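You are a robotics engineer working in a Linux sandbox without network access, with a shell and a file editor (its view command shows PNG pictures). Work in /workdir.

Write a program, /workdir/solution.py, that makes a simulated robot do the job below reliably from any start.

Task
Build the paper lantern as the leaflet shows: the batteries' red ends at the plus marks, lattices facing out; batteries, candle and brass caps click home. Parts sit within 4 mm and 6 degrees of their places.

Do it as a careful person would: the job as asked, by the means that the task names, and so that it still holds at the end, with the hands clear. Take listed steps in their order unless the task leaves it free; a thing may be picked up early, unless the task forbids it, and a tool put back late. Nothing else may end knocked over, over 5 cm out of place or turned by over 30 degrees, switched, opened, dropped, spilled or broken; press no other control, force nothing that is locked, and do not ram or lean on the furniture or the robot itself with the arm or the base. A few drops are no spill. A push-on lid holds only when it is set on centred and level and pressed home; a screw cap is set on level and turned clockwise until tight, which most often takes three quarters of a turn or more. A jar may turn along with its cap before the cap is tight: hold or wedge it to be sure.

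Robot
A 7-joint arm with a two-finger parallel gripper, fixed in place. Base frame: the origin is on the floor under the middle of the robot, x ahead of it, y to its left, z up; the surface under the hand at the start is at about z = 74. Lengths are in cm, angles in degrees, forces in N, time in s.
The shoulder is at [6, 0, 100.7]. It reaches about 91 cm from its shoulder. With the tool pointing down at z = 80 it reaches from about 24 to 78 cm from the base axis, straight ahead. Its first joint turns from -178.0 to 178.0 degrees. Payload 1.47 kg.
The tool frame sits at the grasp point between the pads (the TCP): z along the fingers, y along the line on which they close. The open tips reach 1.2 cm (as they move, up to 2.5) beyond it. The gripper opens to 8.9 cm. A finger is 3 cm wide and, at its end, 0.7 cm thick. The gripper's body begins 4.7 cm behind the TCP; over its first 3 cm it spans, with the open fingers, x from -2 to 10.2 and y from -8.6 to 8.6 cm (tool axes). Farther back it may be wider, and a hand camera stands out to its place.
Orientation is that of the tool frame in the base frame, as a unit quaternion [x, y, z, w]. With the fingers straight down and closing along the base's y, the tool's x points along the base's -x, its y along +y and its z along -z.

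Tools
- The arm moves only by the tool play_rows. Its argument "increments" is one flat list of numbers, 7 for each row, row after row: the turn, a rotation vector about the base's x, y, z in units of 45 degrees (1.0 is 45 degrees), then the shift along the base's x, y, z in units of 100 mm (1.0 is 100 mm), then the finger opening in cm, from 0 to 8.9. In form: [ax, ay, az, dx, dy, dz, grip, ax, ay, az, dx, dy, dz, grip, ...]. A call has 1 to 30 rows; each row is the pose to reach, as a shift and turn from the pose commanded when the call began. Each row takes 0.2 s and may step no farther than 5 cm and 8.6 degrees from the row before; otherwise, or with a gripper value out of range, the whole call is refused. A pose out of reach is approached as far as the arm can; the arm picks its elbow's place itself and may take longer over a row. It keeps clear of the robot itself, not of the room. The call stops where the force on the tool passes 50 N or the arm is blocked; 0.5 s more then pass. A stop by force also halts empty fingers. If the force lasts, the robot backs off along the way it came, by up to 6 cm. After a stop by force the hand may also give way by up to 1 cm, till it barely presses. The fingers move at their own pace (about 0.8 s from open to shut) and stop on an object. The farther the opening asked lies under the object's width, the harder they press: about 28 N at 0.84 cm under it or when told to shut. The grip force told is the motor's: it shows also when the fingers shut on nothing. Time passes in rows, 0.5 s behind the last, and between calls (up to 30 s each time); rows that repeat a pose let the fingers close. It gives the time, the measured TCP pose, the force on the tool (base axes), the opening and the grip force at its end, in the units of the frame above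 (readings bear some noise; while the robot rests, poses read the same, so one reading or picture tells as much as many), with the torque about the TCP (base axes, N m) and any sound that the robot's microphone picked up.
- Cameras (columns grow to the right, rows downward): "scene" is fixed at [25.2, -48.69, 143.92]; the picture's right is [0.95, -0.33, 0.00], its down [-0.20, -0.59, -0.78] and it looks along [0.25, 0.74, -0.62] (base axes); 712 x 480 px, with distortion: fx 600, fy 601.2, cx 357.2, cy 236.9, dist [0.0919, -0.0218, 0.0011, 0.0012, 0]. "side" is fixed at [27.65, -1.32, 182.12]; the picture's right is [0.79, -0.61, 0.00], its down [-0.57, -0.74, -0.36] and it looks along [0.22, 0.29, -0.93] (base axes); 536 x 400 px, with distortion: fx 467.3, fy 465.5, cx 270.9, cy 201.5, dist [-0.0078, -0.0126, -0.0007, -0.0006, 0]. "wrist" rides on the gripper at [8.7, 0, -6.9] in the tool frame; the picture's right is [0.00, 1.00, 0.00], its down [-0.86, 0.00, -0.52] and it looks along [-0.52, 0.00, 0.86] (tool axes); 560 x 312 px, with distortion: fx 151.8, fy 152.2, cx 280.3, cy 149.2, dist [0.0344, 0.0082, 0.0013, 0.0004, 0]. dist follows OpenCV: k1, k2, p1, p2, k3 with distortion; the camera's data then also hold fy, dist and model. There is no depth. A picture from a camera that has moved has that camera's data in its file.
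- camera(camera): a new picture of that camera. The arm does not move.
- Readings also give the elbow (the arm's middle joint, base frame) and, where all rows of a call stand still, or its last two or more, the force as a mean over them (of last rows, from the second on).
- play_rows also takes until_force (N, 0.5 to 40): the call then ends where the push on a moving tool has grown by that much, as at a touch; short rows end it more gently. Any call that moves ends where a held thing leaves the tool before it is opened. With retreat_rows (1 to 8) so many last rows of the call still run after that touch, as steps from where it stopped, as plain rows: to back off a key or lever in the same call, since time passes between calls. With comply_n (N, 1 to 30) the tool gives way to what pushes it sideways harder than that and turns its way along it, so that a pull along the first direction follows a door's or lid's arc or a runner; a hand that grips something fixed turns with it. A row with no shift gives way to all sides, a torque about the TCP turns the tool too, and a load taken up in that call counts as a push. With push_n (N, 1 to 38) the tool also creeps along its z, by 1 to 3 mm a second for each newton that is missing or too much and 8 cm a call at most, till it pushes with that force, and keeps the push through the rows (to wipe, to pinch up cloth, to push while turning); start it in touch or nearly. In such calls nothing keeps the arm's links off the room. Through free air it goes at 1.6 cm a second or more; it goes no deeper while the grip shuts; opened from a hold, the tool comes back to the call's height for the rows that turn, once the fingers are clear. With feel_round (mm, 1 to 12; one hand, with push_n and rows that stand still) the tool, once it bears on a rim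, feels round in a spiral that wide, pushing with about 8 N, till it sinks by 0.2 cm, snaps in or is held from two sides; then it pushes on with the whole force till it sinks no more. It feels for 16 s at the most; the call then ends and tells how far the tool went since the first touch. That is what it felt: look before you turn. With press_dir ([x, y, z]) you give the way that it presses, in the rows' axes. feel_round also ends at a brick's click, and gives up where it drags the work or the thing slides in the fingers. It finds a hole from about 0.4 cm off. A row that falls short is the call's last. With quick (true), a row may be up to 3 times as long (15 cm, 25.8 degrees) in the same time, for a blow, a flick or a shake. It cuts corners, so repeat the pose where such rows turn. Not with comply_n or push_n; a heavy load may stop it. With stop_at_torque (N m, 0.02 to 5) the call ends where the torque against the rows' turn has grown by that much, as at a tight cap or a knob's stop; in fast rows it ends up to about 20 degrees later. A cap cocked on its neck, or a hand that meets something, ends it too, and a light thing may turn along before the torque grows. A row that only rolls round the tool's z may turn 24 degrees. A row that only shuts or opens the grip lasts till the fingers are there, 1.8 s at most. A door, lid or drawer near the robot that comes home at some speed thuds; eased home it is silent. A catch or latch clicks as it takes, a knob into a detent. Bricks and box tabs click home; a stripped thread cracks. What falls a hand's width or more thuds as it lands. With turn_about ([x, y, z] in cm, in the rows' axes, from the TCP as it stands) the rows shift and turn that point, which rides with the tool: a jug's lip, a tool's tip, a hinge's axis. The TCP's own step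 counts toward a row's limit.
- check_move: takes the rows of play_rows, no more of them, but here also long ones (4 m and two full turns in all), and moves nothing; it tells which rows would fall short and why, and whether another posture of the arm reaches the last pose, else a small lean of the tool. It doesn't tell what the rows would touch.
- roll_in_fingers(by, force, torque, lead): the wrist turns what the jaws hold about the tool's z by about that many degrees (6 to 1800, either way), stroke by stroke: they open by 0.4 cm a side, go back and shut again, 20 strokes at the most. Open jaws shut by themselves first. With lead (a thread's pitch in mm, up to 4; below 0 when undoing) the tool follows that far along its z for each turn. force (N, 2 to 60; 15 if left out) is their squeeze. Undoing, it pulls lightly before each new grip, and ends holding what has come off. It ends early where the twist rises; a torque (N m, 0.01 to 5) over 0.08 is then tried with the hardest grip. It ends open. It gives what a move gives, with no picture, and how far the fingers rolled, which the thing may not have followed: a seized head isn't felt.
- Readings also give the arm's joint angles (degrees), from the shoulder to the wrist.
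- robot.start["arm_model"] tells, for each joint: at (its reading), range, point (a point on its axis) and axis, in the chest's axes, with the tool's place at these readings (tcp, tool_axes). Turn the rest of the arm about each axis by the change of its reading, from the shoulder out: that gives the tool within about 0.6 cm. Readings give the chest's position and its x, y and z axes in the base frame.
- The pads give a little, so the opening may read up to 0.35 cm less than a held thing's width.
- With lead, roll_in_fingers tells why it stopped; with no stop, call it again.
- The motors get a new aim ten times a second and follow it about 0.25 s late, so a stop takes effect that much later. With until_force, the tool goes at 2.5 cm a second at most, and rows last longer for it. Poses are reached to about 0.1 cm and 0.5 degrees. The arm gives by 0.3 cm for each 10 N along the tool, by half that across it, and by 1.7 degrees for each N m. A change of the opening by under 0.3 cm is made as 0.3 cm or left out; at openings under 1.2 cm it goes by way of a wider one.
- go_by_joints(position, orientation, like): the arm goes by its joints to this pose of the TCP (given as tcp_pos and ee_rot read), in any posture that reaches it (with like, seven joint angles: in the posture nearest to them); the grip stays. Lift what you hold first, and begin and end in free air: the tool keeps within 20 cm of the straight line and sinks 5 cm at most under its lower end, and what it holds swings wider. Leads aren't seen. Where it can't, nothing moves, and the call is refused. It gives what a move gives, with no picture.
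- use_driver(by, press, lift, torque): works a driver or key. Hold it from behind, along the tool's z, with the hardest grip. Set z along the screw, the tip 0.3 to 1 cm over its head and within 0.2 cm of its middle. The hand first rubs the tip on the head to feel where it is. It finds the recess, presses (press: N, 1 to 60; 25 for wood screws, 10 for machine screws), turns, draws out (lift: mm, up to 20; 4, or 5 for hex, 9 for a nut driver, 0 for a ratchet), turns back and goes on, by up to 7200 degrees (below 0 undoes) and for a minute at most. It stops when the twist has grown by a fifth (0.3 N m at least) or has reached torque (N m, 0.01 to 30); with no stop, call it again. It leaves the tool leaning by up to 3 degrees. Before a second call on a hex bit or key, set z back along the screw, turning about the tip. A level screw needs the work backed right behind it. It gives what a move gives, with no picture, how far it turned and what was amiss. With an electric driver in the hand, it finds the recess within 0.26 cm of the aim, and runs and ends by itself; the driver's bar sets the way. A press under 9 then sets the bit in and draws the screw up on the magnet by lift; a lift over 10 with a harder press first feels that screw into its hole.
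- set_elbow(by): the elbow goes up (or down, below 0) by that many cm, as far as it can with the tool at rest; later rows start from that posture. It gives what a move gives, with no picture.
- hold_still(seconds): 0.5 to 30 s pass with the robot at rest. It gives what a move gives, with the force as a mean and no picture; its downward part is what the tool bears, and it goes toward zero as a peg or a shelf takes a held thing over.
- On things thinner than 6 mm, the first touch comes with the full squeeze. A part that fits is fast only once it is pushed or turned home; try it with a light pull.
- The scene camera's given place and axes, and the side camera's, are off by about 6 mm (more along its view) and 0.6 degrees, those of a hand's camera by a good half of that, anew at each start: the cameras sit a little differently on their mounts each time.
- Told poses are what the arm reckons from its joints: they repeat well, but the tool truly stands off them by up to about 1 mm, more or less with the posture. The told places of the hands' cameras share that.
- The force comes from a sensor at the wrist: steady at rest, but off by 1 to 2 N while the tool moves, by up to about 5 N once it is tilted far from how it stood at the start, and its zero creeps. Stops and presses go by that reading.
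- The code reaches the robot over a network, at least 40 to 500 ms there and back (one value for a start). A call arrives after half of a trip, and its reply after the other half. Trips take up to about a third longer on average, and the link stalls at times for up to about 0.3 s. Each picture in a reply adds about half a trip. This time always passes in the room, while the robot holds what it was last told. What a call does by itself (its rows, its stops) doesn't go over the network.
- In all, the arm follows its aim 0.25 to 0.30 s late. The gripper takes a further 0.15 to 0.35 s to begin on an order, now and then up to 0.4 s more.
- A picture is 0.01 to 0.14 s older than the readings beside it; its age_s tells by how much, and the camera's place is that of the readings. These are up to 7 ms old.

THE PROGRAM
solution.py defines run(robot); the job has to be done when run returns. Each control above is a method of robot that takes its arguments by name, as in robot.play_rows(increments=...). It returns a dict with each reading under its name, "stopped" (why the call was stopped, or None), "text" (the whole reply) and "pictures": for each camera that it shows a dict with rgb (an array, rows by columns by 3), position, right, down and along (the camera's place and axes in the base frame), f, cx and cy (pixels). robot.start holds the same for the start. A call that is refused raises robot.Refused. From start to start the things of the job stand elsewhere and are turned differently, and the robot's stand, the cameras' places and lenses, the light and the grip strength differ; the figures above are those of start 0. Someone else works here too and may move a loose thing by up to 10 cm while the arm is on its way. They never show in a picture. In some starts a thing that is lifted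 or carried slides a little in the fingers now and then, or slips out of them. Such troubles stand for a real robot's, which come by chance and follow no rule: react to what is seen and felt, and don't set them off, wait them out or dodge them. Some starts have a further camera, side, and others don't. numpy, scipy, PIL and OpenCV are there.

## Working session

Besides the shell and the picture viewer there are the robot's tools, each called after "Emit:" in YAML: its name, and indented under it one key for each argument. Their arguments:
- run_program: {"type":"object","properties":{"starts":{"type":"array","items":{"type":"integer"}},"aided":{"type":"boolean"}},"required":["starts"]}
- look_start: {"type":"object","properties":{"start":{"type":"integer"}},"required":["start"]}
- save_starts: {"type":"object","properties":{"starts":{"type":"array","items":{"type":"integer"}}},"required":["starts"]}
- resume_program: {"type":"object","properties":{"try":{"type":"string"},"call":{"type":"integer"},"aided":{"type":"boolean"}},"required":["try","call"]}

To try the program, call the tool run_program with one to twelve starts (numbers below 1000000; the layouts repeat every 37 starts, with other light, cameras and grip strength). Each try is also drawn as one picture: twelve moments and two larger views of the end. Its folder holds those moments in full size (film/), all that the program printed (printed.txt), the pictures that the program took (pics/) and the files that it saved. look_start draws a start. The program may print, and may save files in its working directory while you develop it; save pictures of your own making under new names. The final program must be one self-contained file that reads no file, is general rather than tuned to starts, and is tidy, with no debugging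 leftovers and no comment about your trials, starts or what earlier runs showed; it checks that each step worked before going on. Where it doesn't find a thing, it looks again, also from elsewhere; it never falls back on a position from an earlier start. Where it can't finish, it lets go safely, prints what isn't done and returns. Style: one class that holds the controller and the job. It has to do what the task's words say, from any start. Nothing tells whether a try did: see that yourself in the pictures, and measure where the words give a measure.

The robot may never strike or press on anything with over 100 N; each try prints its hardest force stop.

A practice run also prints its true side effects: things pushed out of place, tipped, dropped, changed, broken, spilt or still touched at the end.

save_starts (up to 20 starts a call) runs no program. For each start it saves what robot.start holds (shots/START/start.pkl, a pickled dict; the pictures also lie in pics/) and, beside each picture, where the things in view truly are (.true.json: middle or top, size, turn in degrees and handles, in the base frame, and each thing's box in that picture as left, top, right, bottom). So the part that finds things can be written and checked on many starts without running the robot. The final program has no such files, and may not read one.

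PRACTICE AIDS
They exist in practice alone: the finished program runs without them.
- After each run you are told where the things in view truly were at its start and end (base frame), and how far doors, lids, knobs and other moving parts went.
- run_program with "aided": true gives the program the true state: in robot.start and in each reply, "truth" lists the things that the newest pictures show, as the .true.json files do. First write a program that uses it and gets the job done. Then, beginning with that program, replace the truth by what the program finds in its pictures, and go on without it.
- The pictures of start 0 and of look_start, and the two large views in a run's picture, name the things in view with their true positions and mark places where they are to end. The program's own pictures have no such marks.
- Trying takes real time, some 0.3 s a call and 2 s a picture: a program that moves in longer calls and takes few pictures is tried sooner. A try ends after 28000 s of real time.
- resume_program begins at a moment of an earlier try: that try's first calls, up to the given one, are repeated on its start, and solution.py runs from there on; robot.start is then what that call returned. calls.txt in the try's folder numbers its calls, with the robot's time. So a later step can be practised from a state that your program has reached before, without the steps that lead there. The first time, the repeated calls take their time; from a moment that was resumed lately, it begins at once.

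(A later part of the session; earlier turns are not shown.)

```bash
cd /workdir && cat src/e_plan.py
```

```text
# ---------------------------------------------------------------- reach and room

SHOULDER = np.array([6, 0, 100.7])
UPPER_ARM, FOREARM, WRIST_OFFSET, WRIST_RADIUS, HAND_LENGTH = 29.8, 35.1, 7.6, 7.0, 24.7


def dot(a, b):
    return (a * b).sum(-1)


def tilt_of(T):
    """How far the fingers are from pointing straight down."""
    return np.degrees(np.arccos(np.clip(-T[..., 2, 2], -1, 1)))


def wrist_of(T):
    """Where the forearm ends, counted from the shoulder."""
    along = T[..., :3, 2]
    out = T[..., :3, 3] - HAND_LENGTH * along - SHOULDER
    return out - WRIST_OFFSET * unit(out - dot(out, along)[..., None] * along)


def strain(T):
    """How awkward tool poses are for the arm with its elbow up and its wrist bent down; infinite if it can't."""
    along, wrist = T[..., :3, 2], wrist_of(T)
    span, level = np.linalg.norm(wrist, axis=-1), np.hypot(wrist[..., 0], wrist[..., 1])
    bend = np.arccos(np.clip((FOREARM ** 2 + span ** 2 - UPPER_ARM ** 2) / (2 * FOREARM * span), -1, 1))
    dip = (np.arctan2(-wrist[..., 2], level) + bend + np.radians(12.75))[..., None]
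    radial = unit(wrist * (1, 1, 0))
    forearm = np.cos(dip) * radial - np.sin(dip) * Z
    hinge = unit(np.cross(forearm, along))
    twist, flex, roll = (np.degrees(np.arccos(np.clip(dot(a, b), -1, 1)))
                         for a, b in ((hinge, np.cross(Z, radial)), (forearm, along), (-hinge, T[..., :3, 1])))
    cost = roll / 250 + ramp(roll, 120, 160) + ramp(span, 60, 64) + ramp(flex, 30, 14) + 1.5 * ramp(twist, 45, 85)
    possible = (span < 64) & (level > 14) & (flex > 14) & (flex < 160) & (twist < 85) & (roll < 160)
    return np.where(possible, cost, np.inf)


def lean_cost(tilt):
    """The price of working with the fingers that far from upright."""
    return np.where(tilt < 62, tilt / 30 + 2 * ramp(tilt, 42, 62), np.inf)


def to_polar(T):
    """Azimuth, radius and height about the arm's axis, the fingers' swing (two numbers) and their twist."""
    offset = T[:3, 3] - SHOULDER
    local = turn(Z, -bearing(offset)) @ T
    swing = unit(np.cross(-Z, local[:3, 2])) * tilt_of(T)
    upright = nudge(np.r_[0, 0, 0, -swing]) @ local
    return np.r_[bearing(offset), np.hypot(*offset[:2]), T[2, 3], swing[:2], bearing(upright[:3, 0])]


def from_polar(p):
    return shift(*SHOULDER[:2]) @ turn(Z, p[0]) @ nudge(np.r_[p[1], 0, p[2], p[3], p[4], 0]) @ hand_pose((0, 0, 0), p[5])


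def polar_leg(a, b, step=4.0, turn_step=7.5):
    """The poses after a, up to b, on the way round the arm's axis."""
    d = b - a
    length = np.linalg.norm([np.radians(d[0]) * max(a[1], b[1]), d[1], d[2]])
    angle = np.hypot(abs(d[0] + d[5]) + abs(d[0]) * tilt_of(from_polar(b)) / 60, np.hypot(d[3], d[4]))
    count = int(max(length / step, angle / turn_step)) + 1
    return [from_polar(a + d * k / count) for k in range(1, count + 1)]


def straight_leg(A, B, step, turn_step=7.5):
    length, angle = apart(A, B)
    count = int(max(length / step, angle / turn_step)) + 1
    return [blend(A, B, k / count) for k in range(1, count + 1)]


def raised(p, height):
    """A polar pose taken up to a height and drawn in as far as the arm's reach asks."""
    q = np.r_[p[:2], max(p[2], height), p[3:]]
    for inward in np.arange(0, 30, 1.5):
        trial = q - (0, inward, 0, 0, 0, 0)
        if np.isfinite(strain(from_polar(trial * (1, 1, 1, 1, 1, 0)))):
            return trial
    return q


def room_of(things, slack=0.0):
    """The things as obstacles: points on all their edges, and their larger solids. The hand may cut slack off its berth."""
    points, bodies = [np.zeros((1, 3))], []
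    for item in things:
        for body in getattr(item.model, "room", item.model.solids):
            points.append(apply(item.pose, body.skin))
            if body.radius > 1.4:
                bodies.append(placed(item.pose, body))
    return SimpleNamespace(points=np.vstack(points), bodies=bodies, slack=slack)


def hand_load(opening, model=None, grip=None):
    """What moves with the tool, as solids, their place on the tool and the extra berth that they need."""
    solids = hand_solids(opening)
    load = [(solids[:4], np.eye(4), 0.0), (solids[4:] + HAND_CAMERA, np.eye(4), 0.4)]
    return load + ([(model.solids, grip, 0.0)] if model is not None else [])


def gap(T, load, room, enough=2.0):
    """About how far the load at a tool pose stays from the table and the obstacles."""
    least = enough
    if tilt_of(T) > 25:
        least = min(least, np.linalg.norm(room.points - SHOULDER - wrist_of(T), axis=1).min() - WRIST_RADIUS)
    for solids, place, berth in load:
        frame, berth = T @ place, berth - room.slack
        skin = apply(frame, np.vstack([body.skin for body in solids]))
        low, high = skin.min(0) - least - berth, skin.max(0) + least + berth
        least = min(least, skin[:, 2].min() - TABLE - berth)
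        points = apply(inverse(frame), room.points[((room.points > low) & (room.points < high)).all(1)])
        for body in solids if len(points) else ():
            near = points[dot(points - body.middle, points - body.middle) < (body.radius + least + berth) ** 2]
            if len(near):
                least = min(least, -depth_in(body, near).max() - berth)
        for body in room.bodies:
            if (body.middle > low - body.radius).all() and (body.middle < high + body.radius).all():
                least = min(least, -depth_in(body, skin).max() - berth)
        if least < 0:
            break
    return least


def route(start, goal, load, room):
    """Rows between two polar poses, over whatever stands between them; None if there is no way."""
    ends = np.array([gap(from_polar(p), load, room) - 0.1 for p in (start, goal)])
    for berth, at_ends in ((1.2, np.minimum(ends, 1.0)), (0.6, np.minimum(ends, 0.1))):
        for height in np.r_[0, np.arange(min(start[2], goal[2]) + 3, 122, 3)]:
            vias = [start, raised(start, height), raised(goal, height), goal]
            legs = [leg for leg in zip(vias, vias[1:], (at_ends[0], berth, at_ends[1])) if np.abs(leg[0] - leg[1]).max() > 1e-3]
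            if all(gap(T, load, room) >= need for a, b, need in legs for T in polar_leg(a, b, 2.0)):
                return [T for a, b, _ in legs for T in polar_leg(a, b) + [from_polar(b)]] or [from_polar(goal)]
    return None


OUTLOOKS = spots(range(-135, 136, 15), (-15, 0, 15, 30, 45, 60), (0, -25, 25))
OUTLOOK_TURNS = np.array([hand_pose((0, 0, 0), heading, pitch) for heading, pitch, _ in OUTLOOKS])
OUTLOOK_SIGHTS = np.array([SIGHT * np.cos(a) + Y * np.sin(a) for a in np.radians(OUTLOOKS[:, 2])])


def vantage(point, distance, current, load, things, twist=None, earlier=()):
    """A tool pose from which the camera has a good look at a point, from another side than the earlier views."""
    room = room_of(things)
    screens = [(item.model.solids, item.pose) for item in things
               if np.linalg.norm(middle_of(item) - point) > 2 and item.model.radius > 4]
    turns = turn(Z, bearing(point - SHOULDER)) @ OUTLOOK_TURNS
    sights = np.einsum("nij,nj->ni", turns[:, :3, :3], OUTLOOK_SIGHTS)
    costs = np.abs(OUTLOOKS[:, 1]) / 50 + np.abs(OUTLOOKS[:, 2]) / 150 + ramp(sights[:, 2], -0.75, -0.5)
    if twist is None:
        costs += np.arccos(np.clip((np.einsum("nij,ij->n", turns[:, :3, :3], current[:3, :3]) - 1) / 2, -1, 1)) / 2.5
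    else:
        costs += np.abs(OUTLOOKS[:, 0] - twist) / 30
    for view in earlier:
        alike = sights @ unit(point - view.told[:3, 3])
        costs += 2.5 * ramp(alike, 0.74, 0.97) + 3 * ramp(alike, 0.97, 0.995)
    extras = np.array([0, 3, 7, 12, 18])
    poses = np.repeat(turns[:, None], len(extras), 1)
    poses[..., :3, 3] = point - (distance + extras)[:, None] * sights[:, None] - (turns[:, :3, :3] @ CAMERA_PLACE)[:, None]
    costs, poses, best = (costs[:, None] + extras / 6 + strain(poses)).ravel(), poses.reshape(-1, 4, 4), (np.inf, None)
    for k in np.argsort(costs)[:600]:
        if costs[k] < best[0] and gap(poses[k], load, room) > 1.5:
            hidden = hidden_from(apply(poses[k], CAMERA_PLACE), point + spots([-1, 1], [-1, 1], [0.5]), screens).mean()
            best = min(best, (costs[k] + 3 * hidden, poses[k]), key=lambda choice: choice[0])
    return best[1]


# ---------------------------------------------------------------- grasps

LEAST_GAP = 0.1
RELEASE = 0.7
HOVER = 3.0
PAD_PLACES = np.array([(aside, short) for aside in (0, -0.6, 0.6, -1.1, 1.1, -1.9, 1.9, -3, 3)
                       for short in (0, 0.15, 0.35, 0.6, 0.8, 1.4)])


def hand_axes(item, manner):
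    """The turns of the tool, in a thing's frame, in which it may be taken in this manner."""
    up = item.pose[2, :3]
    standing = manner.axes is None and abs(up[2]) > 0.85
    if manner.axes is None:
        first = 0 if standing else bearing(np.cross(up, Z))
        slants = {manner.slant, -manner.slant}
        axes = [(turn(Z, first + angle) @ turn(Y, slant))[:3, 0] for slant in slants for angle in range(0, 360, 45 if slant else 15)]
    else:
        axes = [side * axis for axis in manner.axes for side in (1, -1)]
    for axis in axes:
        start = unit(up - (up @ axis) * axis) if manner.slant or abs(axis[2]) > 0.9 else unit(Z - axis[2] * axis)
        for pitch in np.arange(0, 360, 7.5 if abs(up @ axis) < 0.72 else 360):
            along = -turn(axis, pitch)[:3, :3] @ start
            if up @ along < (-0.8 if standing else -0.42) and abs(up @ axis) < 0.72:
                yield np.c_[np.cross(axis, along), axis, along]


def distrust(item, tools):
    """The price of tool poses like those at which the thing has given trouble."""
    return sum(3 * ramp(np.linalg.norm((tools - T)[..., :3, :] * (8, 8, 8, 1), axis=(-2, -1)), 6, 2) for T in item.shunned)


def pick_options(item, held=None):
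    """The grasps that the arm can reach: tool poses in the thing's frame, their manners and their costs."""
    if held:
        return inverse(held.grip)[None], [held.manner], np.zeros(1)
    floor = max(TABLE, apply(item.pose, item.model.corners)[:, 2].min() - 0.4)
    grasps, manners, costs = [], [], []
    for manner in WAYS[item.model.name]:
        tip = tip_reach(manner.width)
        fingers = np.vstack([body.corners for body in hand_solids(manner.width)[:2]])
        aside, short = PAD_PLACES[PAD_PLACES[:, 1] < manner.depth + 0.25].T
        on_pad = np.c_[aside, 0 * aside, tip - manner.depth + short]
        for R in hand_axes(item, manner):
            contacts = ((manner.contacts - manner.anchor) @ R)[None] + on_pad[:, None]
            held = ((np.abs(contacts[..., 0]) < 1.36) & (contacts[..., 2] < tip - 0.17) & (contacts[..., 2] > tip - 3)).sum(1)
            places = manner.anchor - on_pad @ R.T
            lowest = apply(item.pose, places)[:, 2] + (fingers @ (item.pose[2, :3] @ R)).min()
            for k in np.flatnonzero((held >= manner.least) & (lowest > floor + LEAST_GAP)):
                grasps.append(pose(R, places[k]))
                manners.append(manner)
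                costs.append(manner.cost + 0.45 * abs(aside[k]) + 1.5 * short[k] + manner.least / held[k])
    grasps = np.array(grasps).reshape(-1, 4, 4)
    tools = item.pose @ grasps
    strains = [strain(T) for T in (tools, tools @ shift(z=-6), moved(tools, (lift_of(item) + 1.5) * Z))]
    costs = costs + lean_cost(tilt_of(tools)) + np.max(strains, axis=0) + distrust(item, tools)
    keep = np.flatnonzero(np.isfinite(costs))
    return grasps[keep], [manners[k] for k in keep], costs[keep]


def lift_of(item):
    return LIFT.get(item.model.name, 2.2)


def standoff(item, tool):
    """The pose from which the open fingers go straight to a grasp."""
    top = apply(inverse(tool) @ item.pose, item.model.corners)[:, 2].min()
    return tool @ shift(z=-np.clip(3.7 - top, 3, 7))


def straightened(grip, manner):
    """How a part lies in the tool's frame once the pads have closed on it."""
    if manner.slant:
        return grip
    closing = grip[1, :3]
    axes = [unit(closing * (1, 1, 0))] if manner.axes is None else [s * axis for axis in manner.axes for s in (1, -1)]
    axis = grip[:3, :3] @ max(axes, key=lambda other: other @ closing)
    anchor = apply(grip, manner.anchor)
    return shift(anchor[0], 0, anchor[2]) @ turn(np.cross(axis, Y), angle_between(axis, Y)) @ shift(*-anchor) @ grip


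def least_gap(poses, room):
    least = 0.6
    for T, opening in poses:
        if least >= LEAST_GAP:
            least = min(least, gap(T, hand_load(opening), room, least))
    return least


def pick_gap(item, tool, width, room):
    """The room that the hand has for a pick, and how far it should open."""
    closed = least_gap([(tool, width), (moved(tool, lift_of(item) * Z), width)], room)
    if closed < LEAST_GAP or gap(tool, [(HAND_BODY + HAND_CAMERA, np.eye(4), 0)], room_of([item])) < LEAST_GAP:
        return 0, width
    before = standoff(item, tool)
    for opening in (width + 1.8, width + 1.2, width + 0.7):
        least = min(closed, least_gap([(blend(tool, before, share), opening) for share in (0, 0.4, 1)], room))
        if least >= min(closed, 0.3) - 0.03:
            break
    return least, opening


def place_gap(tool, width, rise, room):
    return least_gap([(tool, width)] + [(moved(tool, share * rise * Z), width + RELEASE) for share in (0, 0.5, 1)], room)


def cheapest(item, grasps, manners, totals, placing, room, held):
    """Goes through a table of costs (grasp by goal) and yields the plans that have room, the best first.

    placing(g, k) gives the rest of a plan, or None.
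    """
    picks, waiting = {}, []
    order = np.argsort(totals, axis=None)[:np.isfinite(totals).sum()]
    for g, k in zip(*np.unravel_index(order[:20000], totals.shape)):
        while waiting and waiting[0].cost <= totals[g, k] + 0.15:
            yield waiting.pop(0)
        if g not in picks:
            picks[g] = (1, None) if held else pick_gap(item, item.pose @ grasps[g], manners[g].width, room)
        plan = placing(g, k) if picks[g][0] >= LEAST_GAP else None
        if plan is not None:
            plan.grasp, plan.manner, plan.opening = grasps[g], manners[g], picks[g][1]
            plan.cost = totals[g, k] + 3 * sum(max(0.0, 0.25 - left) for left in (picks[g][0], plan.gap))
            waiting = sorted(waiting + [plan], key=lambda other: other.cost)
    yield from waiting


def seat_plans(item, seats, plinth, room, held=None):
    """Plans that take a thing straight to one of the seats."""
    grasps, manners, costs = pick_options(item, held)
    exact = [k for k in np.argsort(costs) if not manners[k].cost][:2000]
    grasps, manners, costs = grasps[exact], [manners[k] for k in exact], costs[exact]
    goals = [(seat, seat.pose @ turn(Z, k * 360 / item.model.twins)) for seat in seats for k in range(item.model.twins)]
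    places = np.array([plinth.pose @ T for _, T in goals])[None] @ grasps[:, None]
    rise, gaps = seats[0].entry + HOVER, {}
    totals, upright = np.full(places.shape[:2], np.inf), tilt_of(places) < 55
    tools = places[upright]
    totals[upright] = 2 * lean_cost(tilt_of(tools)) + np.maximum(strain(tools), strain(moved(tools, rise * Z))) + distrust(item, tools)

    def placing(g, k):
        key = tuple(np.round(places[g, k, :3].ravel(), 2))
        if key not in gaps:
            gaps[key] = place_gap(places[g, k], manners[g].width, rise, room) if len(gaps) < 1500 else 0
        if gaps[key] >= LEAST_GAP:
            return SimpleNamespace(place=places[g, k], rise=rise, gap=gaps[key], seat=goals[k][0], goal=goals[k][1])

    return cheapest(item, grasps, manners, totals + costs[:, None], placing, room, held)


def free_spots(item, things, table):
    """Level places on the table or a mat with room round them for the thing, the handiest first."""
    others = [other for other in things if other is not item]
    points = np.vstack([apply(other.pose, body.skin) for other in others
                        for body in getattr(other.model, "room", other.model.solids)])
    tree, tall = cKDTree(points[:, :2]), cKDTree(points[points[:, 2] > 80, :2])
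    grid = spots(np.arange(0, 75, 2), np.arange(-60, 75, 2), [0])
    grid[:, 2] = ground_height(grid, [other for other in others if is_mat(other)])
    radius = np.linalg.norm(grid[:, :2] - SHOULDER[:2], axis=1)
    inland = np.array([cv2.pointPolygonTest(table, tuple(p), True) - 1 for p in grid[:, :2]])
    clear = np.minimum(tree.query(grid[:, :2])[0], inland) * (inland > item.model.radius)
    for other in others:
        for body in getattr(other.model, "room", other.model.solids[:0 if is_mat(other) else None]):
            clear[depth_in(body, apply(inverse(other.pose), grid + 0.5 * Z)) > 0] = -1
    cost = (np.abs(radius - 45) / 10 - np.minimum(clear - item.model.radius, 4) / 2
            - np.minimum(tall.query(grid[:, :2])[0], 16) / 8
            + np.linalg.norm(grid - middle_of(item), axis=1) / (25 if item.model in PANELS else 80))
    chosen = []
    for k in np.argsort(cost):
        if clear[k] > min(item.model.radius, 3) + 0.8 and 30 < radius[k] < 66 and all(np.linalg.norm(grid[k] - spot) > 5 for spot in chosen):
            chosen.append(grid[k])
    return np.array(chosen[:10]).reshape(-1, 3)


def spot_plans(item, up, places, room, held=None):
    """Plans that set a thing down at one of the places, with this axis of it up.

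    Without an axis it is laid on its side, its top away from the robot.
    """
    grasps, manners, costs = pick_options(item, held)
    model, on_side = item.model, up is None
    ups = unit(-grasps[:, :3, 2] * (1, 1, 0)) if on_side else np.tile(up, (len(grasps), 1))
    tilts = np.degrees(np.arccos(np.clip(-dot(ups, grasps[:, :3, 2]), -1, 1)))
    leans = np.minimum(np.array([0, 0.5, 1]) * RIGHTS_ITSELF.get(model.name, 0) * (on_side or not up[0]), tilts[:, None])
    totals = costs[:, None] + 1.2 * lean_cost(tilts[:, None] - leans) + leans / 30
    stands = np.array([flat(*place, heading) for place in places for heading in range(0, 360, 30)]).reshape(-1, 4, 4)
    dislike, outward = np.arange(len(stands)) // 12 * 0.15, unit((stands[:, :3, 3] - SHOULDER) * (1, 1, 0))
    taken = cKDTree(room.points[:, :2])

    def placing(g, k):
        u = grasps[g, :3, :3].T @ ups[g]
        hinge = unit(np.cross(u, -Z) + 1e-6 * Y)
        tool = hand_pose((0, 0, 0), 0) @ turn(hinge, tilts[g] - leans[g, k])
        part = tool @ inverse(grasps[g])
        tool = moved(tool, -np.r_[apply(part, model.middle)[:2], apply(part, model.corners)[:, 2].min()])
        if gap(moved(tool, TABLE * Z), hand_load(manners[g].width + RELEASE), room_of([])) < LEAST_GAP:
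            return None
        lie = tool @ turn(hinge, leans[g, k]) @ inverse(grasps[g])
        lies = stands @ moved(lie, -np.r_[apply(lie, model.middle)[:2], apply(lie, model.corners)[:, 2].min()])
        cost = np.maximum(strain(stands @ tool), strain(moved(stands @ tool, HOVER * Z))) + distrust(item, stands @ tool) + dislike
        cost -= dot(lies[:, :3, 2], outward) * (on_side and model is not BATTERY)
        free = (s for s in np.argsort(cost)[:np.isfinite(cost).sum()]
                if taken.query(apply(lies[s], model.points[::4])[:, :2])[0].min() > 0.8)
        for s in itertools.islice(free, 20):
            left = place_gap(stands[s] @ tool, manners[g].width, HOVER, room)
            if left >= LEAST_GAP:
                dislike[s] += 1
                dislike[s // 12 * 12:][:12] += 0.4
                return SimpleNamespace(place=stands[s] @ tool, rise=HOVER, gap=left, seat=None, goal=lies[s])

    return cheapest(item, grasps, manners, totals, placing, room, held)


def best_plan(item, seats, plinth, things, table, held=None, slack=0.0):
    """The best plan for a part: straight to a seat, or else to a place where it can be taken better.

    Without seats, any free place will do. A fallen post is first stood up, to show which way its grooves face.
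    """
    model, room = item.model, room_of([other for other in things if other is not item], slack)
    fallen = model is POST and (held.origin if held else item.pose)[2, 2] < 0.9
    direct = next(seat_plans(item, seats, plinth, room, held), None) if seats and not fallen else None
    if model is POST and item.carrier is not None and seats or direct is not None and direct.cost < 6 + 3 * item.moves:
        return direct
    places = free_spots(item, things, table)

    def outlook(plan, up):
        """What it will cost to go on from where a plan leaves the part."""
        there = thing(model, plan.goal)
        after = next(seat_plans(there, seats, plinth, room), None) if up is not None or model is not POST else None
        if after is None and up is None and model is not BATTERY:
            after = next(spot_plans(there, Z, places, room), None)
            return 8 + after.cost if after else 31
        return after.cost if after else 30

    choices = [(direct.cost, direct)] if direct else []
    for up in RESTS.get(model.name, [Z]):
        for plan in itertools.islice(spot_plans(item, up, places, room, held), 6 if seats else 1):
            ahead = outlook(plan, up) if seats else 0
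            if ahead < 30 or item.moves < 5:
                choices.append((1 + 0.3 * plan.cost + ahead + 3 * (up is None) * item.moves * (model is not BATTERY), plan))
            if ahead < 4 + 11 * (up is None and model is not BATTERY):
                break
        if choices and min(cost for cost, _ in choices) < 7:
            break
    return min(choices, key=lambda choice: choice[0])[1] if choices else None
```

```bash
cd /workdir && cat src/b_model.py && cat src/d_find.py
```

```text
# ---------------------------------------------------------------- the hand

CAMERA_PLACE = np.array([8.7, 0, -6.9])
SIGHT = unit([-0.38, 0, 0.92])
WIDEST = 8.9
HAND_BODY = [
    solid([(sx * x, sy * y, z) for x, y, z in ((2.0, 4.8, -4.6), (2.3, 5.2, -5.5), (3.7, 5.0, -13))
           for sx in (-1, 1) for sy in (-1, 1)]),
    lathe([(5.0, -13), (5.0, -30)], 10),
    block((-5.5, -3), 2.2, (-13, -8.4))]
HAND_CAMERA = [
    solid([(x, y, z) for x, z in ((7.3, -7.6), (10.1, -5.9), (11.6, -8.5), (8.8, -10.2)) for y in (-1.6, 1.6)]),
    solid([(x, y, z) for x, z in ((8, -8.4), (9, -10), (3, -13.8), (3, -12)) for y in (-0.7, 0.7)])]
FINGER_CACHE = {}


def tip_reach(opening):
    """How far the finger tips stand beyond the TCP."""
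    return np.sqrt(5.5 ** 2 - ((opening - 1.8) / 2) ** 2) - 3


def hand_solids(opening):
    """Fingers, links and body in the tool frame."""
    opening = round(opening * 20) / 20
    if opening not in FINGER_CACHE:
        y, z = opening / 2, tip_reach(opening)
        elbow_y, elbow_z = np.interp(opening, (0, 3.2, 6, 8.9), (5.1, 6.6, 7.7, 8.6)), z - 7.5
        outlines = [(1.5, [(y, z), (y + 0.7, z), (y + 0.7, z - 5), (y, z - 5)]),
                    (1.0, [(y + 0.7, z - 1.5), (y + 1.3, z - 1.5), (y + 1.3, z - 5), (y + 0.7, z - 5)]),
                    (1.6, [(y + 0.1, z - 5), (y + 1.6, z - 4.3), (elbow_y, elbow_z + 0.6),
                           (elbow_y, elbow_z - 0.8), (3, -9.5)])]
        FINGER_CACHE[opening] = [solid([(x, side * y, z) for y, z in outline for x in (-half, half)])
                                 for half, outline in outlines for side in (-1, 1)] + HAND_BODY
    return FINGER_CACHE[opening]


# ---------------------------------------------------------------- the parts
#
# Traits of a model:
#   colours: (material, points) that tell it from other things and from itself turned round
#   plan:    (material, x span, y span, weight), how it looks from above at the height plan_z
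#   lies:    the ways in which it rests on the ground under that plan
#   twins:   the turns about its z that leave it the same

ROUND = 24
TABLE = 74.0
MAT_TOP = TABLE + 0.8
CORNERS = [(6, 6), (-6, 6), (-6, -6), (6, -6)]


def spots(xs, ys, zs):
    return np.array(list(itertools.product(xs, ys, zs)), float)


def framed(material, x, y, rim):
    """The plan of a rectangle of some material with none of it round about."""
    return [(material, (-x, x), (-y, y), 1)] + [
        (material, *spans, -0.25) for side in (-1, 1)
        for spans in ((sorted((side * (x + rim), side * (x + 2 * rim))), (-y, y)),
                      ((-x, x), sorted((side * (y + rim), side * (y + 2 * rim)))))]


def turned(lies, step):
    return [turn(Z, yaw) @ T for T in lies for yaw in range(0, 360, step)]


def mat_shape(name, holders, colours):
    """The origin lies in the top face; the holders are towards +y."""
    return shape(name, [block(14.4, 16.4, (-0.8, 0))], plain=holders, spacing=1.0, colours=colours,
                 plan=framed("pale", 14, 16, 1.2), plan_z=0.8, lies=turned([shift(z=0.8)], 90), twins=1)


def post_mat_shape():
    holders = [block((x - 1.3, x + 1.3), (4.9, 7.5), (0, 2)) for x in POST_ROW]
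    cradles = [block((7.4, 12.6), (y - 0.4, y + 0.4), (0, 0.4)) for y in (-8.5, -13.5)]
    clips = [block((x - 0.3, x + 0.3), (y + side - 0.15, y + side + 0.15), (0, 1.15))
             for x in (8.1, 11.9) for y in (-8.5, -13.5) for side in (-0.88, 0.88)]
    return mat_shape("mat of the posts", holders + cradles + clips, [("timber", spots(POST_ROW, [6.2], [4, 7, 10]))])


def panel_mat_shape():
    racks = [block((x - 6.2, x + 6.2), (y - 0.9, y + 0.9), (0, 1.4)) for x in (-7.2, 7.2) for y in (0.5, 7.5)]
    return mat_shape("mat of the panels", racks, [("pink", spots([4.5, 7.2, 9.9], [0.5, 7.5], [4, 8]))])


def leaflet_shape():
    """The origin lies in the lower edge; the board leans back towards +y."""
    board = solid([(x, y + back, z) for x in (-20.5, 20.5) for y, z in ((0, 0), (14.5, 25.1)) for back in (0, 0.3)])
    plan = [("grey", (-20, 20), (0.3, 6), 1), ("table", (-20, 20), (0.3, 6), -0.5), ("grey", (-20, 20), (-3, -0.5), -0.6),
            ("grey", (-24, -21.5), (-1, 0.5), -0.2), ("grey", (21.5, 24), (-1, 0.5), -0.2)]
    return shape("leaflet", [board], spacing=1.5, colours=[("grey", spots(range(-18, 19, 6), [0.4], [0.7]))],
                 plan=plan, plan_z=0, lies=[np.eye(4)], twins=1,
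                 room=[solid([(x, y, z) for x in (-22.5, 22.5) for y, z in ((-0.4, 0), (13, 27), (19, 27), (19, 0))])])


def plinth_shape():
    """The origin lies in the top face; the plus marks are towards +x."""
    solids = [block(8, 8, (-2.8, 0)), lathe([(2.0, 0), (2.0, 0.7)])]
    marks = [edge for x, y in CORNERS for edge in loop(square(x, y, 0, 0.625), Z)] + loop(ring(1.6, 0.7), Z)
    for y in (-3.4, 3.4):
        solids.append(block(2.6, (y - 0.4, y + 0.4), (0, 0.4)))
        solids += [block(sorted((side * 2.62, side * 2.9)), (y - 0.5, y + 0.5), (0, 1.15)) for side in (-1, 1)]
        solids += [block((x - 0.28, x + 0.28), sorted((y + side * 0.75, y + side * 1.01)), (0, 1.15))
                   for x in (-1.9, 1.9) for side in (-1, 1)]
    colours = [("wood", spots([-5, 5], [-1, 1], [0])), ("wood", spots([-2, 2], [-6, 6], [0])),
               ("pink", spots([3.3, 3.7], [-3.4, 3.4], [0.1]))]
    return shape("plinth", solids, marks, colours=colours, plan=framed("wood", 7.5, 7.5, 1.5), plan_z=2.8,
                 lies=turned([shift(z=2.8)], 90), twins=1)


def post_shape():
    """The origin lies in the shoulder; the grooves face +x and +y."""
    body, rim, floor = (0, 12), 0.375, 0.5
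    tenon = solid(square(0, 0, 0, 0.58) + square(0, 0, -1.7, 0.58) + square(0, 0, -1.85, 0.43))
    solids = [block((-1, floor), (-1, floor), body), block((floor, 1), (-1, -rim), body),
              block((-1, -rim), (floor, 1), body), block((rim, 1), (rim, 1), body),
              lathe([(0.35, 12), (0.35, 13.9), (0.2, 14.4)], 12), tenon]
    lies = [shift(z=height) @ turn(Y, 90 + tilt) @ shift(z=-5.1) @ turn(Z, roll) for roll in (0, 90, 45)
            for tilt, height in ((0, 1), (0, 2.2), (0, 3), (-13, 2.6), (13, 2.6), (-28, 4.5), (28, 4.5))]
    return shape("post", solids, middle=(0, 0, 5.1), plan=framed("wood", 6.5, 0.8, 0.7), plan_z=1.5, lies=turned(lies, 180),
                 colours=[("timber", spots([0], [0], [2, 4, 6, 8, 10])), ("brass", spots([0], [0], [13.2, 13.8]))],
                 twins=1)


def panel_shape(name, paper):
    """The origin lies in the lower edge; the lattice faces -y."""
    window = [(-4.45, 1), (4.45, 1), (4.45, 10.8), (-4.45, 10.8)]
    marks = [edge for side in (-1, 1) for edge in loop([(x, side * 0.3, z) for x, z in window], side * Y)]
    lies = [shift(z=0.3) @ turn(X, side) @ shift(z=-5.9) for side in (-90, 90)]
    plan = [(paper, (-4, 4), (-4.5, 4.5), 0.5), ("wood", (-5.4, 5.4), (5, 5.8), 0.25),
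            ("wood", (-5.4, 5.4), (-5.8, -5), 0.25)]
    return shape(name, [block(5.45, 0.3, (0, 11.8))], marks, plan=plan, plan_z=0.6, lies=turned(lies, 180),
                 colours=[("timber", spots([-4, -2, 0, 2, 4], [0], [11.4]))],
                 twins=1)


def rail_shape():
    """The origin is the middle; the notches face +z."""
    solids = [block(8.4, 1, (-0.6, 0)), block(4.95, 1, (0, 0.6)),
              block((-8.4, -7.05), 1, (0, 0.6)), block((7.05, 8.4), 1, (0, 0.6))]
    marks = [edge for x in (-6, 6) for z, normal in ((0, Z), (-0.6, -Z)) for edge in loop(square(x, 0, z, 0.43), normal)]
    lies = [shift(z=0.6 + 0.4 * abs(np.sin(np.radians(roll)))) @ turn(X, roll) for roll in range(0, 360, 30)]
    return shape("rail", solids, marks, colours=[("wood", spots([-7.7, -4, -2, 0, 2, 4, 7.7], [0], [0]))],
                 plan=framed("wood", 8, 0.7, 0.8), plan_z=1.2, lies=lies, twins=2)


def roof_shape():
    """The origin lies in the plug's lower face."""
    def outline(z):
        return [(a * p, b * q, z) for p, q in ((5.6, 4.0), (4.0, 5.6)) for a in (-1, 1) for b in (-1, 1)]
    solids = [solid(square(0, 0, 0, 4.7) + square(0, 0, 0.2, 4.9) + square(0, 0, 0.6, 4.9)),
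              solid(outline(0.6) + outline(0.9) + square(0, 0, 2.2, 0.9)),
              lathe([(0.88, 2.2), (0.88, 4.2), (0.5, 4.6)], 16)]
    return shape("roof", solids, plan=framed("dark", 5, 5, 1), plan_z=1,
                 lies=[np.eye(4)] + turned([shift(z=0.1) @ turn(X, 7)], 90),
                 colours=[("dark", spots([-3.5, 3.5], [-3.5, 3.5], [1.2])), ("brass", spots([0], [0], [3.2]))],
                 twins=4)


def battery_shape():
    """The origin is the middle; the red end is towards +z."""
    plan = [("red", (1.1, 2.2), (-0.4, 0.4), 0.6), ("dark", (-2.2, 0.5), (-0.4, 0.4), 0.4)]
    return shape("battery", [lathe([(0.68, -2.48), (0.68, 2.38)])], band(0.68, 0.95), spacing=0.2, middle=(0, 0, 0), plan=plan, plan_z=0.7,
                 colours=[("red", spots([0], [0], [1.5, 1.9])), ("dark", spots([0], [0], [-1.8, -0.8, 0]))],
                 lies=[shift(z=0.7 + abs(tilt) / 30) @ turn(Y, 90 + tilt) for tilt in (0, -14, 14)], twins=ROUND)


def candle_shape():
    """The origin lies in the base."""
    solids = [lathe([(1.5, 0), (1.5, 4.25)]), lathe([(0.3, 4.25), (0.44, 4.9), (0.3, 5.7), (0.1, 6.2)], 10)]
    return shape("candle", solids, middle=(0, 0, 2.1), plan=[("cream", (-1.6, 1.6), (-1.2, 1.2), 1)], plan_z=2,
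                 colours=[("cream", spots([-0.7, 0.7], [-0.7, 0.7], [1, 2.5])), ("flame", spots([0], [0], [5.1, 5.5]))],
                 lies=[np.eye(4)] + turned([shift(-2.1, 0, 1.5) @ turn(Y, 90)], 45), twins=ROUND)


def cap_shape():
    """The origin lies in the open end."""
    return shape("cap", [lathe([(0.82, 0), (0.82, 1.2), (0.65, 1.55), (0.3, 1.8)], 20)], spacing=0.15,
                 plan=framed("brass", 0.5, 0.5, 1.2), plan_z=0.85,
                 colours=[("brass", spots([-0.3, 0.3], [-0.3, 0.3], [0.5, 1.1]))],
                 lies=[np.eye(4)] + turned([shift(-0.85, 0, 0.82) @ turn(Y, 90)], 45), twins=ROUND)


POST_ROW = (-9.5, -3, 3.5, 10)
POST_MAT, PANEL_MAT, LEAFLET = post_mat_shape(), panel_mat_shape(), leaflet_shape()
PLINTH, POST, RAIL, ROOF = plinth_shape(), post_shape(), rail_shape(), roof_shape()
CREAM_PANEL, RED_PANEL = PANELS = panel_shape("cream panel", "cream"), panel_shape("red panel", "red")
BATTERY, CANDLE, CAP = battery_shape(), candle_shape(), cap_shape()
RACKED = {
    "mat of the posts": [(POST, shift(x, 6.2, 2)) for x in POST_ROW],
    "mat of the panels": [(model, shift(x, y)) for model, x in ((CREAM_PANEL, -7.2), (RED_PANEL, 7.2))
                          for y in (0.5, 7.5)]}
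STOCK = [(POST_MAT, 1), (PANEL_MAT, 1), (LEAFLET, 1), (PLINTH, 1), (ROOF, 1), (RAIL, 4), (CANDLE, 1), (BATTERY, 2),
         (CAP, 4), (POST, 4), (CREAM_PANEL, 2), (RED_PANEL, 2)]


def leaflet_steps():
    """The seats, step by step as the leaflet shows them."""
    def sides(yaws, T):
        return [turn(Z, yaw) @ shift(y=-6) @ T for yaw in yaws]
    steps = [("batteries", BATTERY, [shift(0, y, 1.1) @ turn(Y, 90) for y in (-3.4, 3.4)], 0.75),
             ("candle", CANDLE, [np.eye(4)], 0.7),
             ("posts", POST, sides((0, 90, 180, 270), shift(x=-6)), 1.85),
             ("cream panels", CREAM_PANEL, sides((0, 180), np.eye(4)), 12),
             ("red panels", RED_PANEL, sides((90, 270), np.eye(4)), 12),
             ("lower rails", RAIL, sides((0, 180), shift(z=12.6)), 2.4),
             ("upper rails", RAIL, sides((90, 270), shift(z=12.6) @ turn(X, 180)), 1.8),
             ("brass caps", CAP, [shift(x, y, 13.2) for x, y in CORNERS], 1.2),
             ("roof", ROOF, [shift(z=12.6)], 0.6)]
    return [(name, [SimpleNamespace(key=(name, k), model=model, pose=T, entry=entry, part=None, tries=0)
                    for k, T in enumerate(poses)]) for name, model, poses, entry in steps]


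def way(axes, width, anchor, depth, contacts, least, cost=0.0, slant=0, thinnest=None):
    """A way to take a part: the fingers close along one of the axes (without axes: across z, or slanted that much).

    The anchor is best held that deep behind the tips; at least so many contacts must lie on the pads.
    A way with a cost only serves to move the part to where it can be taken better; the part may then
    turn between the fingers until it is at its thinnest.
    """
    return SimpleNamespace(axes=axes, width=width, anchor=np.array(anchor, float), depth=depth, contacts=contacts,
                           least=least, cost=cost, slant=slant, thinnest=thinnest or width)


def pinch(axes, width, z, depth, cost, **traits):
    """A way to take a round part by a single point of its axis."""
    return way(axes, width, (0, 0, z), depth, spots([-0.1, 0.1], [-0.1, 0.1], [z]), 4, cost, **traits)


def on_axis(low, high):
    return spots([0], [0], np.arange(low, high + 0.01, 0.1))


FROM_TOP = way([Y], 0.6, (0, 0, 9.8), 2.5, spots(np.arange(-5, 5.1, 0.25), [0], [9.5, 10, 11.5]), 14)
POST_SIDE = np.vstack([on_axis(0.2, 11.8) + (across, across, 0) for across in (-0.6, 0, 0.6)])
RAIL_SIDE = spots(np.arange(-4.5, 4.6, 0.25), [0], [-0.4, 0, 0.4])
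WAYS = {
    "battery": [way(None, 1.4, (0, 0, 0), 0.4, on_axis(-2.3, 2.3), 9), pinch([Z], 5, 0, 0.45, 1.0)]
    + [way(None, 1.4, (0, 0, z), 0.4, on_axis(-2.3, 2.3), 7, 1.5) for z in (-1.5, 1.5)],
    "candle": [way(None, 3, (0, 0, 2.6), 1.0, on_axis(0.2, 4.1), 14), pinch([Z], 6.2, 3.1, 1.0, 3.0, thinnest=5.8)]
    + [way(None, 3, (0, 0, z), 1.0, on_axis(0.2, 4.1), 8, 2.0) for z in (0.8, 3.6)],
    "post": [way([X, Y], 2, (0, 0, 9.4), 1.4, on_axis(7, 11.8), 18)]
    + [way([X, Y], 2, (0, 0, z), 1.0, POST_SIDE, 30, 0.6) for z in (2, 5, 7.5, 9.5)]
    + [way(turn(Z, roll)[:3, :2].T, 2.25, (0, 0, z), 0.9, POST_SIDE, 30, 1.5) for z in (2, 6, 10) for roll in (-20, 20)],
    "cream panel": [FROM_TOP], "red panel": [FROM_TOP],
    "rail": [way([Y], 2, (0, 0, 0), 0.35, RAIL_SIDE, 9)]
    + [way([turn(X, side * roll)[:3, 1]], 2.3, (0, 0, 0), 0.55, spots(np.arange(-4.5, 4.6, 0.25), [0], [0]), 9, 1.0, thinnest=2)
       for roll in (11, 22, 31, 40) for side in (-1, 1)]
    + [way([axis], width, (0, 0, 0), depth, RAIL_SIDE, 4, 1.5) for axis, width, depth in ((Y, 2, 0.1), (Z, 1.2, 0.5))],
    "cap": [way(None, 1.64, (0, 0, 0.7), 0.5, on_axis(0.1, 1.2), 7), pinch([Z], 1.8, 0.9, 0.55, 1.5)]
    + [pinch(None, 2.05, 0.75, 0.55, 2.5, slant=slant, thinnest=1.64) for slant in (22, 45, 67)],
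    "roof": [way(None, 1.76, (0, 0, 3.4), 0.9, on_axis(2.4, 4.2), 11)]}
LIFT = {"post": 2.8}
RIGHTS_ITSELF = {"cap": 24, "candle": 10, "rail": 12, "battery": 16}
RESTS = {"battery": [None], "candle": [Z, None], "cap": [Z, None], "post": [Z, None], "rail": [Z, -Z, X, -X]}
PRESSING = {"battery": (0.7, 0), "candle": (4.25, 1.8), "cap": (1.8, 0)}
WORKING = {"batteries": (1, 1), "candle": (0, 0), "brass caps": (0, 0)}


# ---------------------------------------------------------------- finding things

MAP_SCALE = 3
ROUGH, LOOSE, RESTING = (0.7, 0.7, 0.4, 10, 10, 15), (0.4, 0.4, 0.3, 5, 5, 6), (0.4, 0.4, 0.02, 0.4, 0.4, 6)
FLAT, IN_RACK = (2, 2, 0.05, 0.2, 0.2, 5), (0.3, 0.3, 0.04, 1.5, 1.5, 2)
NUMBERS = itertools.count()


def thing(model, T, carrier=None):
    """Something on the table; one that sits in a carrier (a mat or the plinth) moves with it."""
    return SimpleNamespace(number=next(NUMBERS), model=model, pose=T, carrier=carrier,
                           lost=False, views=[], haunts=[], shunned=[], failures=0, moves=0)


def middle_of(item):
    return apply(item.pose, item.model.middle)


def is_mat(item):
    return item.model.name in RACKED


def twin_near(model, T, reference):
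    """The pose among those that look the same which is nearest to the reference."""
    R = T[:3, :3].T @ reference[:3, :3]
    roll = np.degrees(np.arctan2(R[1, 0] - R[0, 1], R[0, 0] + R[1, 1]))
    step = 360 / model.twins
    return T @ turn(Z, roll if model.twins == ROUND else step * round(roll / step))


def misfit(model, A, B):
    """How far any corner of a model is from one pose to the other."""
    return np.linalg.norm(apply(twin_near(model, A, B), model.corners) - apply(B, model.corners), axis=1).max()


def is_large(model):
    return model.radius > 11


def on_table(model, T):
    """A large thing's pose, made level and put down on the table."""
    return flat(*T[:2, 3], TABLE - model.corners[:, 2].min(), bearing(T[:3, 0]))


def overlap(a, b):
    """Whether two things take up the same room."""
    cores = [(apply(inverse(q.pose) @ p.pose, np.vstack([group for _, group in p.model.colours])), q)
             for p, q in ((a, b), (b, a))]
    return any(depth_in(body, points).max() > -0.1 for points, q in cores for body in q.model.solids)


def ground_height(points, things):
    """The height of the table, mat or plinth under each point."""
    points = np.atleast_2d(points)
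    height = np.full(len(points), TABLE)
    for item in things:
        if is_mat(item) or item.model is PLINTH:
            local = apply(inverse(item.pose), np.c_[points[:, :2], np.full(len(points), item.pose[2, 3] - 0.4)])
            height = np.where(depth_in(item.model.solids[0], local) > 0, np.maximum(height, item.pose[2, 3]), height)
    return height


def uncovered(view, others):
    """A mask of the pixels that show neither the hand nor a known thing other than a mat."""
    mask = np.ones(view.smooth.shape[:2], np.uint8)
    screens = [(hand_solids(view.opening), view.tool)] + [(o.model.solids, o.pose) for o in others if not is_mat(o)]
    for solids, T in screens:
        to_camera = inverse(camera_of(view)) @ T
        for body in solids:
            local = apply(to_camera, body.skin)
            local = local[local[:, 2] > 0.5]
            if len(local) > 2:
                cv2.fillConvexPoly(mask, cv2.convexHull(np.round(to_pixels(view, local)).astype(np.int32)), 0)
    return cv2.erode(mask, np.ones((3, 3))).astype(np.float32)


def map_points(centre, half, height):
    steps = np.arange(-half, half, 1 / MAP_SCALE)
    x, y = np.meshgrid(centre[0] + steps, centre[1] + steps)
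    return np.dstack([x, y, np.broadcast_to(height, x.shape)])


def overhead(views, points, names, others):
    """Maps of some materials at a grid of points, drawn from all views that show them."""
    maps = {name: np.full(points.shape[:2], 0.002, np.float32) for name in names}
    weight = np.full(points.shape[:2], 0.01, np.float32)
    for view in views:
        local = apply(inverse(camera_of(view)), points).astype(np.float32)
        pixels = to_pixels(view, local)
        trust = in_frame(view, pixels) * sample(uncovered(view, others), pixels) * 900 / (local ** 2).sum(2)
        weight += trust
        for name in names:
            maps[name] += trust * sample(view.materials[name], pixels) / 255
    return {name: maps[name] / weight for name in names}


def table_outline(views, centre, half):
    """The corners of the table top, as far as the views show it."""
    points = map_points(centre, half, TABLE)
    maps = overhead(views, points, ("table", "pale"), [])
    top = cv2.morphologyEx((maps["table"] + maps["pale"] > 0.6).astype(np.uint8), cv2.MORPH_OPEN, np.ones((4, 4)))
    count, labels, stats, _ = cv2.connectedComponentsWithStats(top)
    if count < 2:
        return None
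    found = points[labels == 1 + stats[1:, cv2.CC_STAT_AREA].argmax()]
    return cv2.convexHull(found[:, :2].astype(np.float32))


def proposals(model, views, others, table, centre, half, count):
    """The places and turns on the table where the views look most like the model's plan."""
    points = map_points(centre, half, TABLE)
    ground = ground_height(points.reshape(-1, 3), others).reshape(points.shape[:2])
    points[..., 2] = (TABLE if is_large(model) else ground) + model.plan_z
    names = {material for material, *_ in model.plan}
    maps = overhead(views, points, names, [other for other in others if "wood" in names or other.model is not PLINTH])
    top = np.zeros(points.shape[:2], np.uint8)
    cv2.fillConvexPoly(top, np.round((table - points[0, 0, :2]) * MAP_SCALE).astype(np.int32), 1)
    in_reach = np.linalg.norm(points[..., :2] - SHOULDER[:2], axis=2) < 88
    possible = cv2.dilate(top, np.ones((7, 7))) * (ground == TABLE if is_large(model) else in_reach)
    maps = {name: values * possible for name, values in maps.items()}
    size = max(np.hypot(np.abs(xs).max(), np.abs(ys).max()) for _, xs, ys, _ in model.plan)
    steps = np.arange(-np.ceil(size * MAP_SCALE), np.ceil(size * MAP_SCALE) + 1) / MAP_SCALE
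    grid = np.dstack(np.meshgrid(steps, steps, 0))
    best, best_yaw = np.full(top.shape, -1.0), np.zeros(top.shape)
    whole = 360 if model in (BATTERY, LEAFLET) else 180
    for yaw in np.linspace(0, whole, int(whole * min(size, 10) / 50) + 1, endpoint=False):
        x, y, _ = apply(turn(Z, -yaw), grid).transpose(2, 0, 1)
        kernels = dict.fromkeys(maps, 0)
        for material, xs, ys, weight in model.plan:
            inside = (x >= xs[0]) & (x <= xs[1]) & (y >= ys[0]) & (y <= ys[1])
            kernels[material] = kernels[material] + weight * inside / inside.sum()
        score = sum(cv2.filter2D(maps[name], -1, kernels[name], borderType=cv2.BORDER_CONSTANT) for name in maps)
        best_yaw[score > best] = yaw
        best = np.maximum(best, score)
    found = []
    while len(found) < count and best.max() > 0.3:
        at = np.unravel_index(best.argmax(), best.shape)
        found.append(flat(*points[at][:2], points[at][2] - model.plan_z, best_yaw[at]))
        best[np.linalg.norm(points[..., :2] - points[at][:2], axis=2) < max(1.5, min(size / 2.5, 8))] = -1
    return found


def judged(result, views, others):
    """Adds to a fit how well its colours agree, and its worth as a whole."""
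    result.views, result.colour = views, colour_match(result.model, result.pose, views, others)
    result.worth = result.score * (0.25 + 0.75 * result.colour)
    return result


def heights_above(points, others):
    """How far each point lies above the table or whatever else is under it."""
    under = np.full(len(points), TABLE)
    for body in [placed(other.pose, body) for other in others for body in other.model.solids]:
        if np.linalg.norm((points - body.middle)[:, :2], axis=1).min() < body.radius:
            up = np.where(np.abs(body.planes[:, 2]) < 1e-9, 1e-9, body.planes[:, 2])
            z = -(points[:, :2] @ body.planes[:, :2].T + body.planes[:, 3]) / up
            top, bottom = np.where(up > 0, z, np.inf).min(1), np.where(up < 0, z, -np.inf).max(1)
            under = np.where((top > bottom) & (top < points[:, 2] + 0.35), np.maximum(under, top), under)
    return points[:, 2] - under


def settled(model, T, others):
    """The pose to which a thing sinks and tips if it is let go just there."""
    middle = apply(T, model.middle)
    points = apply(T, np.vstack([model.points, model.corners]))
    tips = spots(np.arange(-8, 8.1, 0.5), np.arange(-8, 8.1, 0.5), [0])
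    drops = (heights_above(points, others) + np.radians(tips) @ np.cross(points - middle, Z).T).min(1)
    k = np.argmax(drops - 1e-3 * np.abs(tips).sum(1))
    return shift(*(middle - drops[k] * Z)) @ nudge(np.r_[0, 0, 0, tips[k]]) @ shift(*-middle) @ T


def agreement(model, T, view, others):
    """How well one view shows a model's edges at this very pose."""
    return fit(model, T, [view], [0.01] * 6, others, (1.5,)).score


def fit_level(model, T, views, spread, others, reaches=(4, 3, 2, 1.5)):
    """A judged fit; the spread is given for the base's axes through the model's middle."""
    return judged(fit(model, T, views, spread, others, reaches, shift(*apply(T, model.middle))), views, others)


def best_of(results):
    return max(results, key=lambda result: result.worth)


def locate(model, T, views, others):
    """Measures a loose thing: the fit is shaken out of false minima, then set on what carries it."""
    best = fit_level(model, T, views, LOOSE, others)
    for _ in range(3):
        sight = unit(apply(best.pose, model.middle) - camera_of(views[-1])[:3, 3])
        rival = best_of(fit_level(model, moved(best.pose, by * axis), views, LOOSE, others)
                        for axis in (*best.pose[:3, :3].T, sight) for by in (-0.9, -0.45, 0.45, 0.9))
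        best, gain = best_of([best, rival]), rival.worth - best.worth
        if gain < 0.03:
            break
    resting = best_of(fit_level(model, settled(model, moved(best.pose, -by * sight), others), views, RESTING, others)
                      for by in (0, 0.6))
    resting = fit_level(model, settled(model, resting.pose, others), views, RESTING, others)
    return resting if resting.worth > 0.88 * best.worth and resting.seen > 0.6 * best.seen else best


def rolled_right(result, others):
    """The fit of a post with its grooves turned the way that accounts for the most edges."""
    rivals = [fit_level(POST, result.pose @ turn(Z, roll), result.views, RESTING, others) for roll in range(0, 360, 90)]
    return max(rivals, key=lambda rival: (rival.score - 0.4) * rival.seen)


def identify(model, plan, views, others):
    """The best fit among all the ways in which the model may rest under a plan's pose."""
    spread, reaches = (FLAT, (8, 6, 4, 3, 2)) if is_large(model) else (ROUGH, (5, 3, 2))
    tried = sorted((fit_level(model, plan @ lie, views, spread, others, reaches) for lie in model.lies), key=lambda r: -r.worth)
    best = best_of(fit_level(model, result.pose, views, spread, others, (3, 2, 1.5, 1.5)) for result in tried[:3])
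    return best if is_large(model) else locate(model, best.pose, views, others)


def convincing(result):
    """Whether a fit shows enough of the model, and that well enough, to be the thing itself."""
    least = 0.2 if is_large(result.model) else 0.3 if result.model in (CAP, CANDLE) else 0.44
    return result.worth > least and result.colour > 0.35 and result.seen > 18 * min(result.model.radius, 6)


def search(model, views, others, table, centre, half, wanted):
    """Up to so many things of one model that the views show and that are not among the others."""
    found = []
    for plan in proposals(model, views, others, table, centre, half, wanted + 3):
        near = sorted(views, key=lambda view: -len(visible_edges(view, model, plan @ model.lies[0], others))
                      / np.linalg.norm(camera_of(view)[:3, 3] - plan[:3, 3]))[:3]
        found.append(identify(model, plan, near, others))
    chosen = []
    for result in sorted(filter(convincing, found), key=lambda r: -r.worth):
        if not any(overlap(result, other) for other in chosen + list(others) if other.model is model):
            chosen.append(result)
    return chosen[:wanted]


def plan_under(item, others):
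    """The pose of the plan that belongs to a resting thing."""
    middle = middle_of(item)
    lengthwise = item.pose[:3, 2 if item.model.twins == ROUND or item.model is POST else 0]
    return flat(*middle[:2], ground_height(middle, others)[0], bearing(lengthwise))
```

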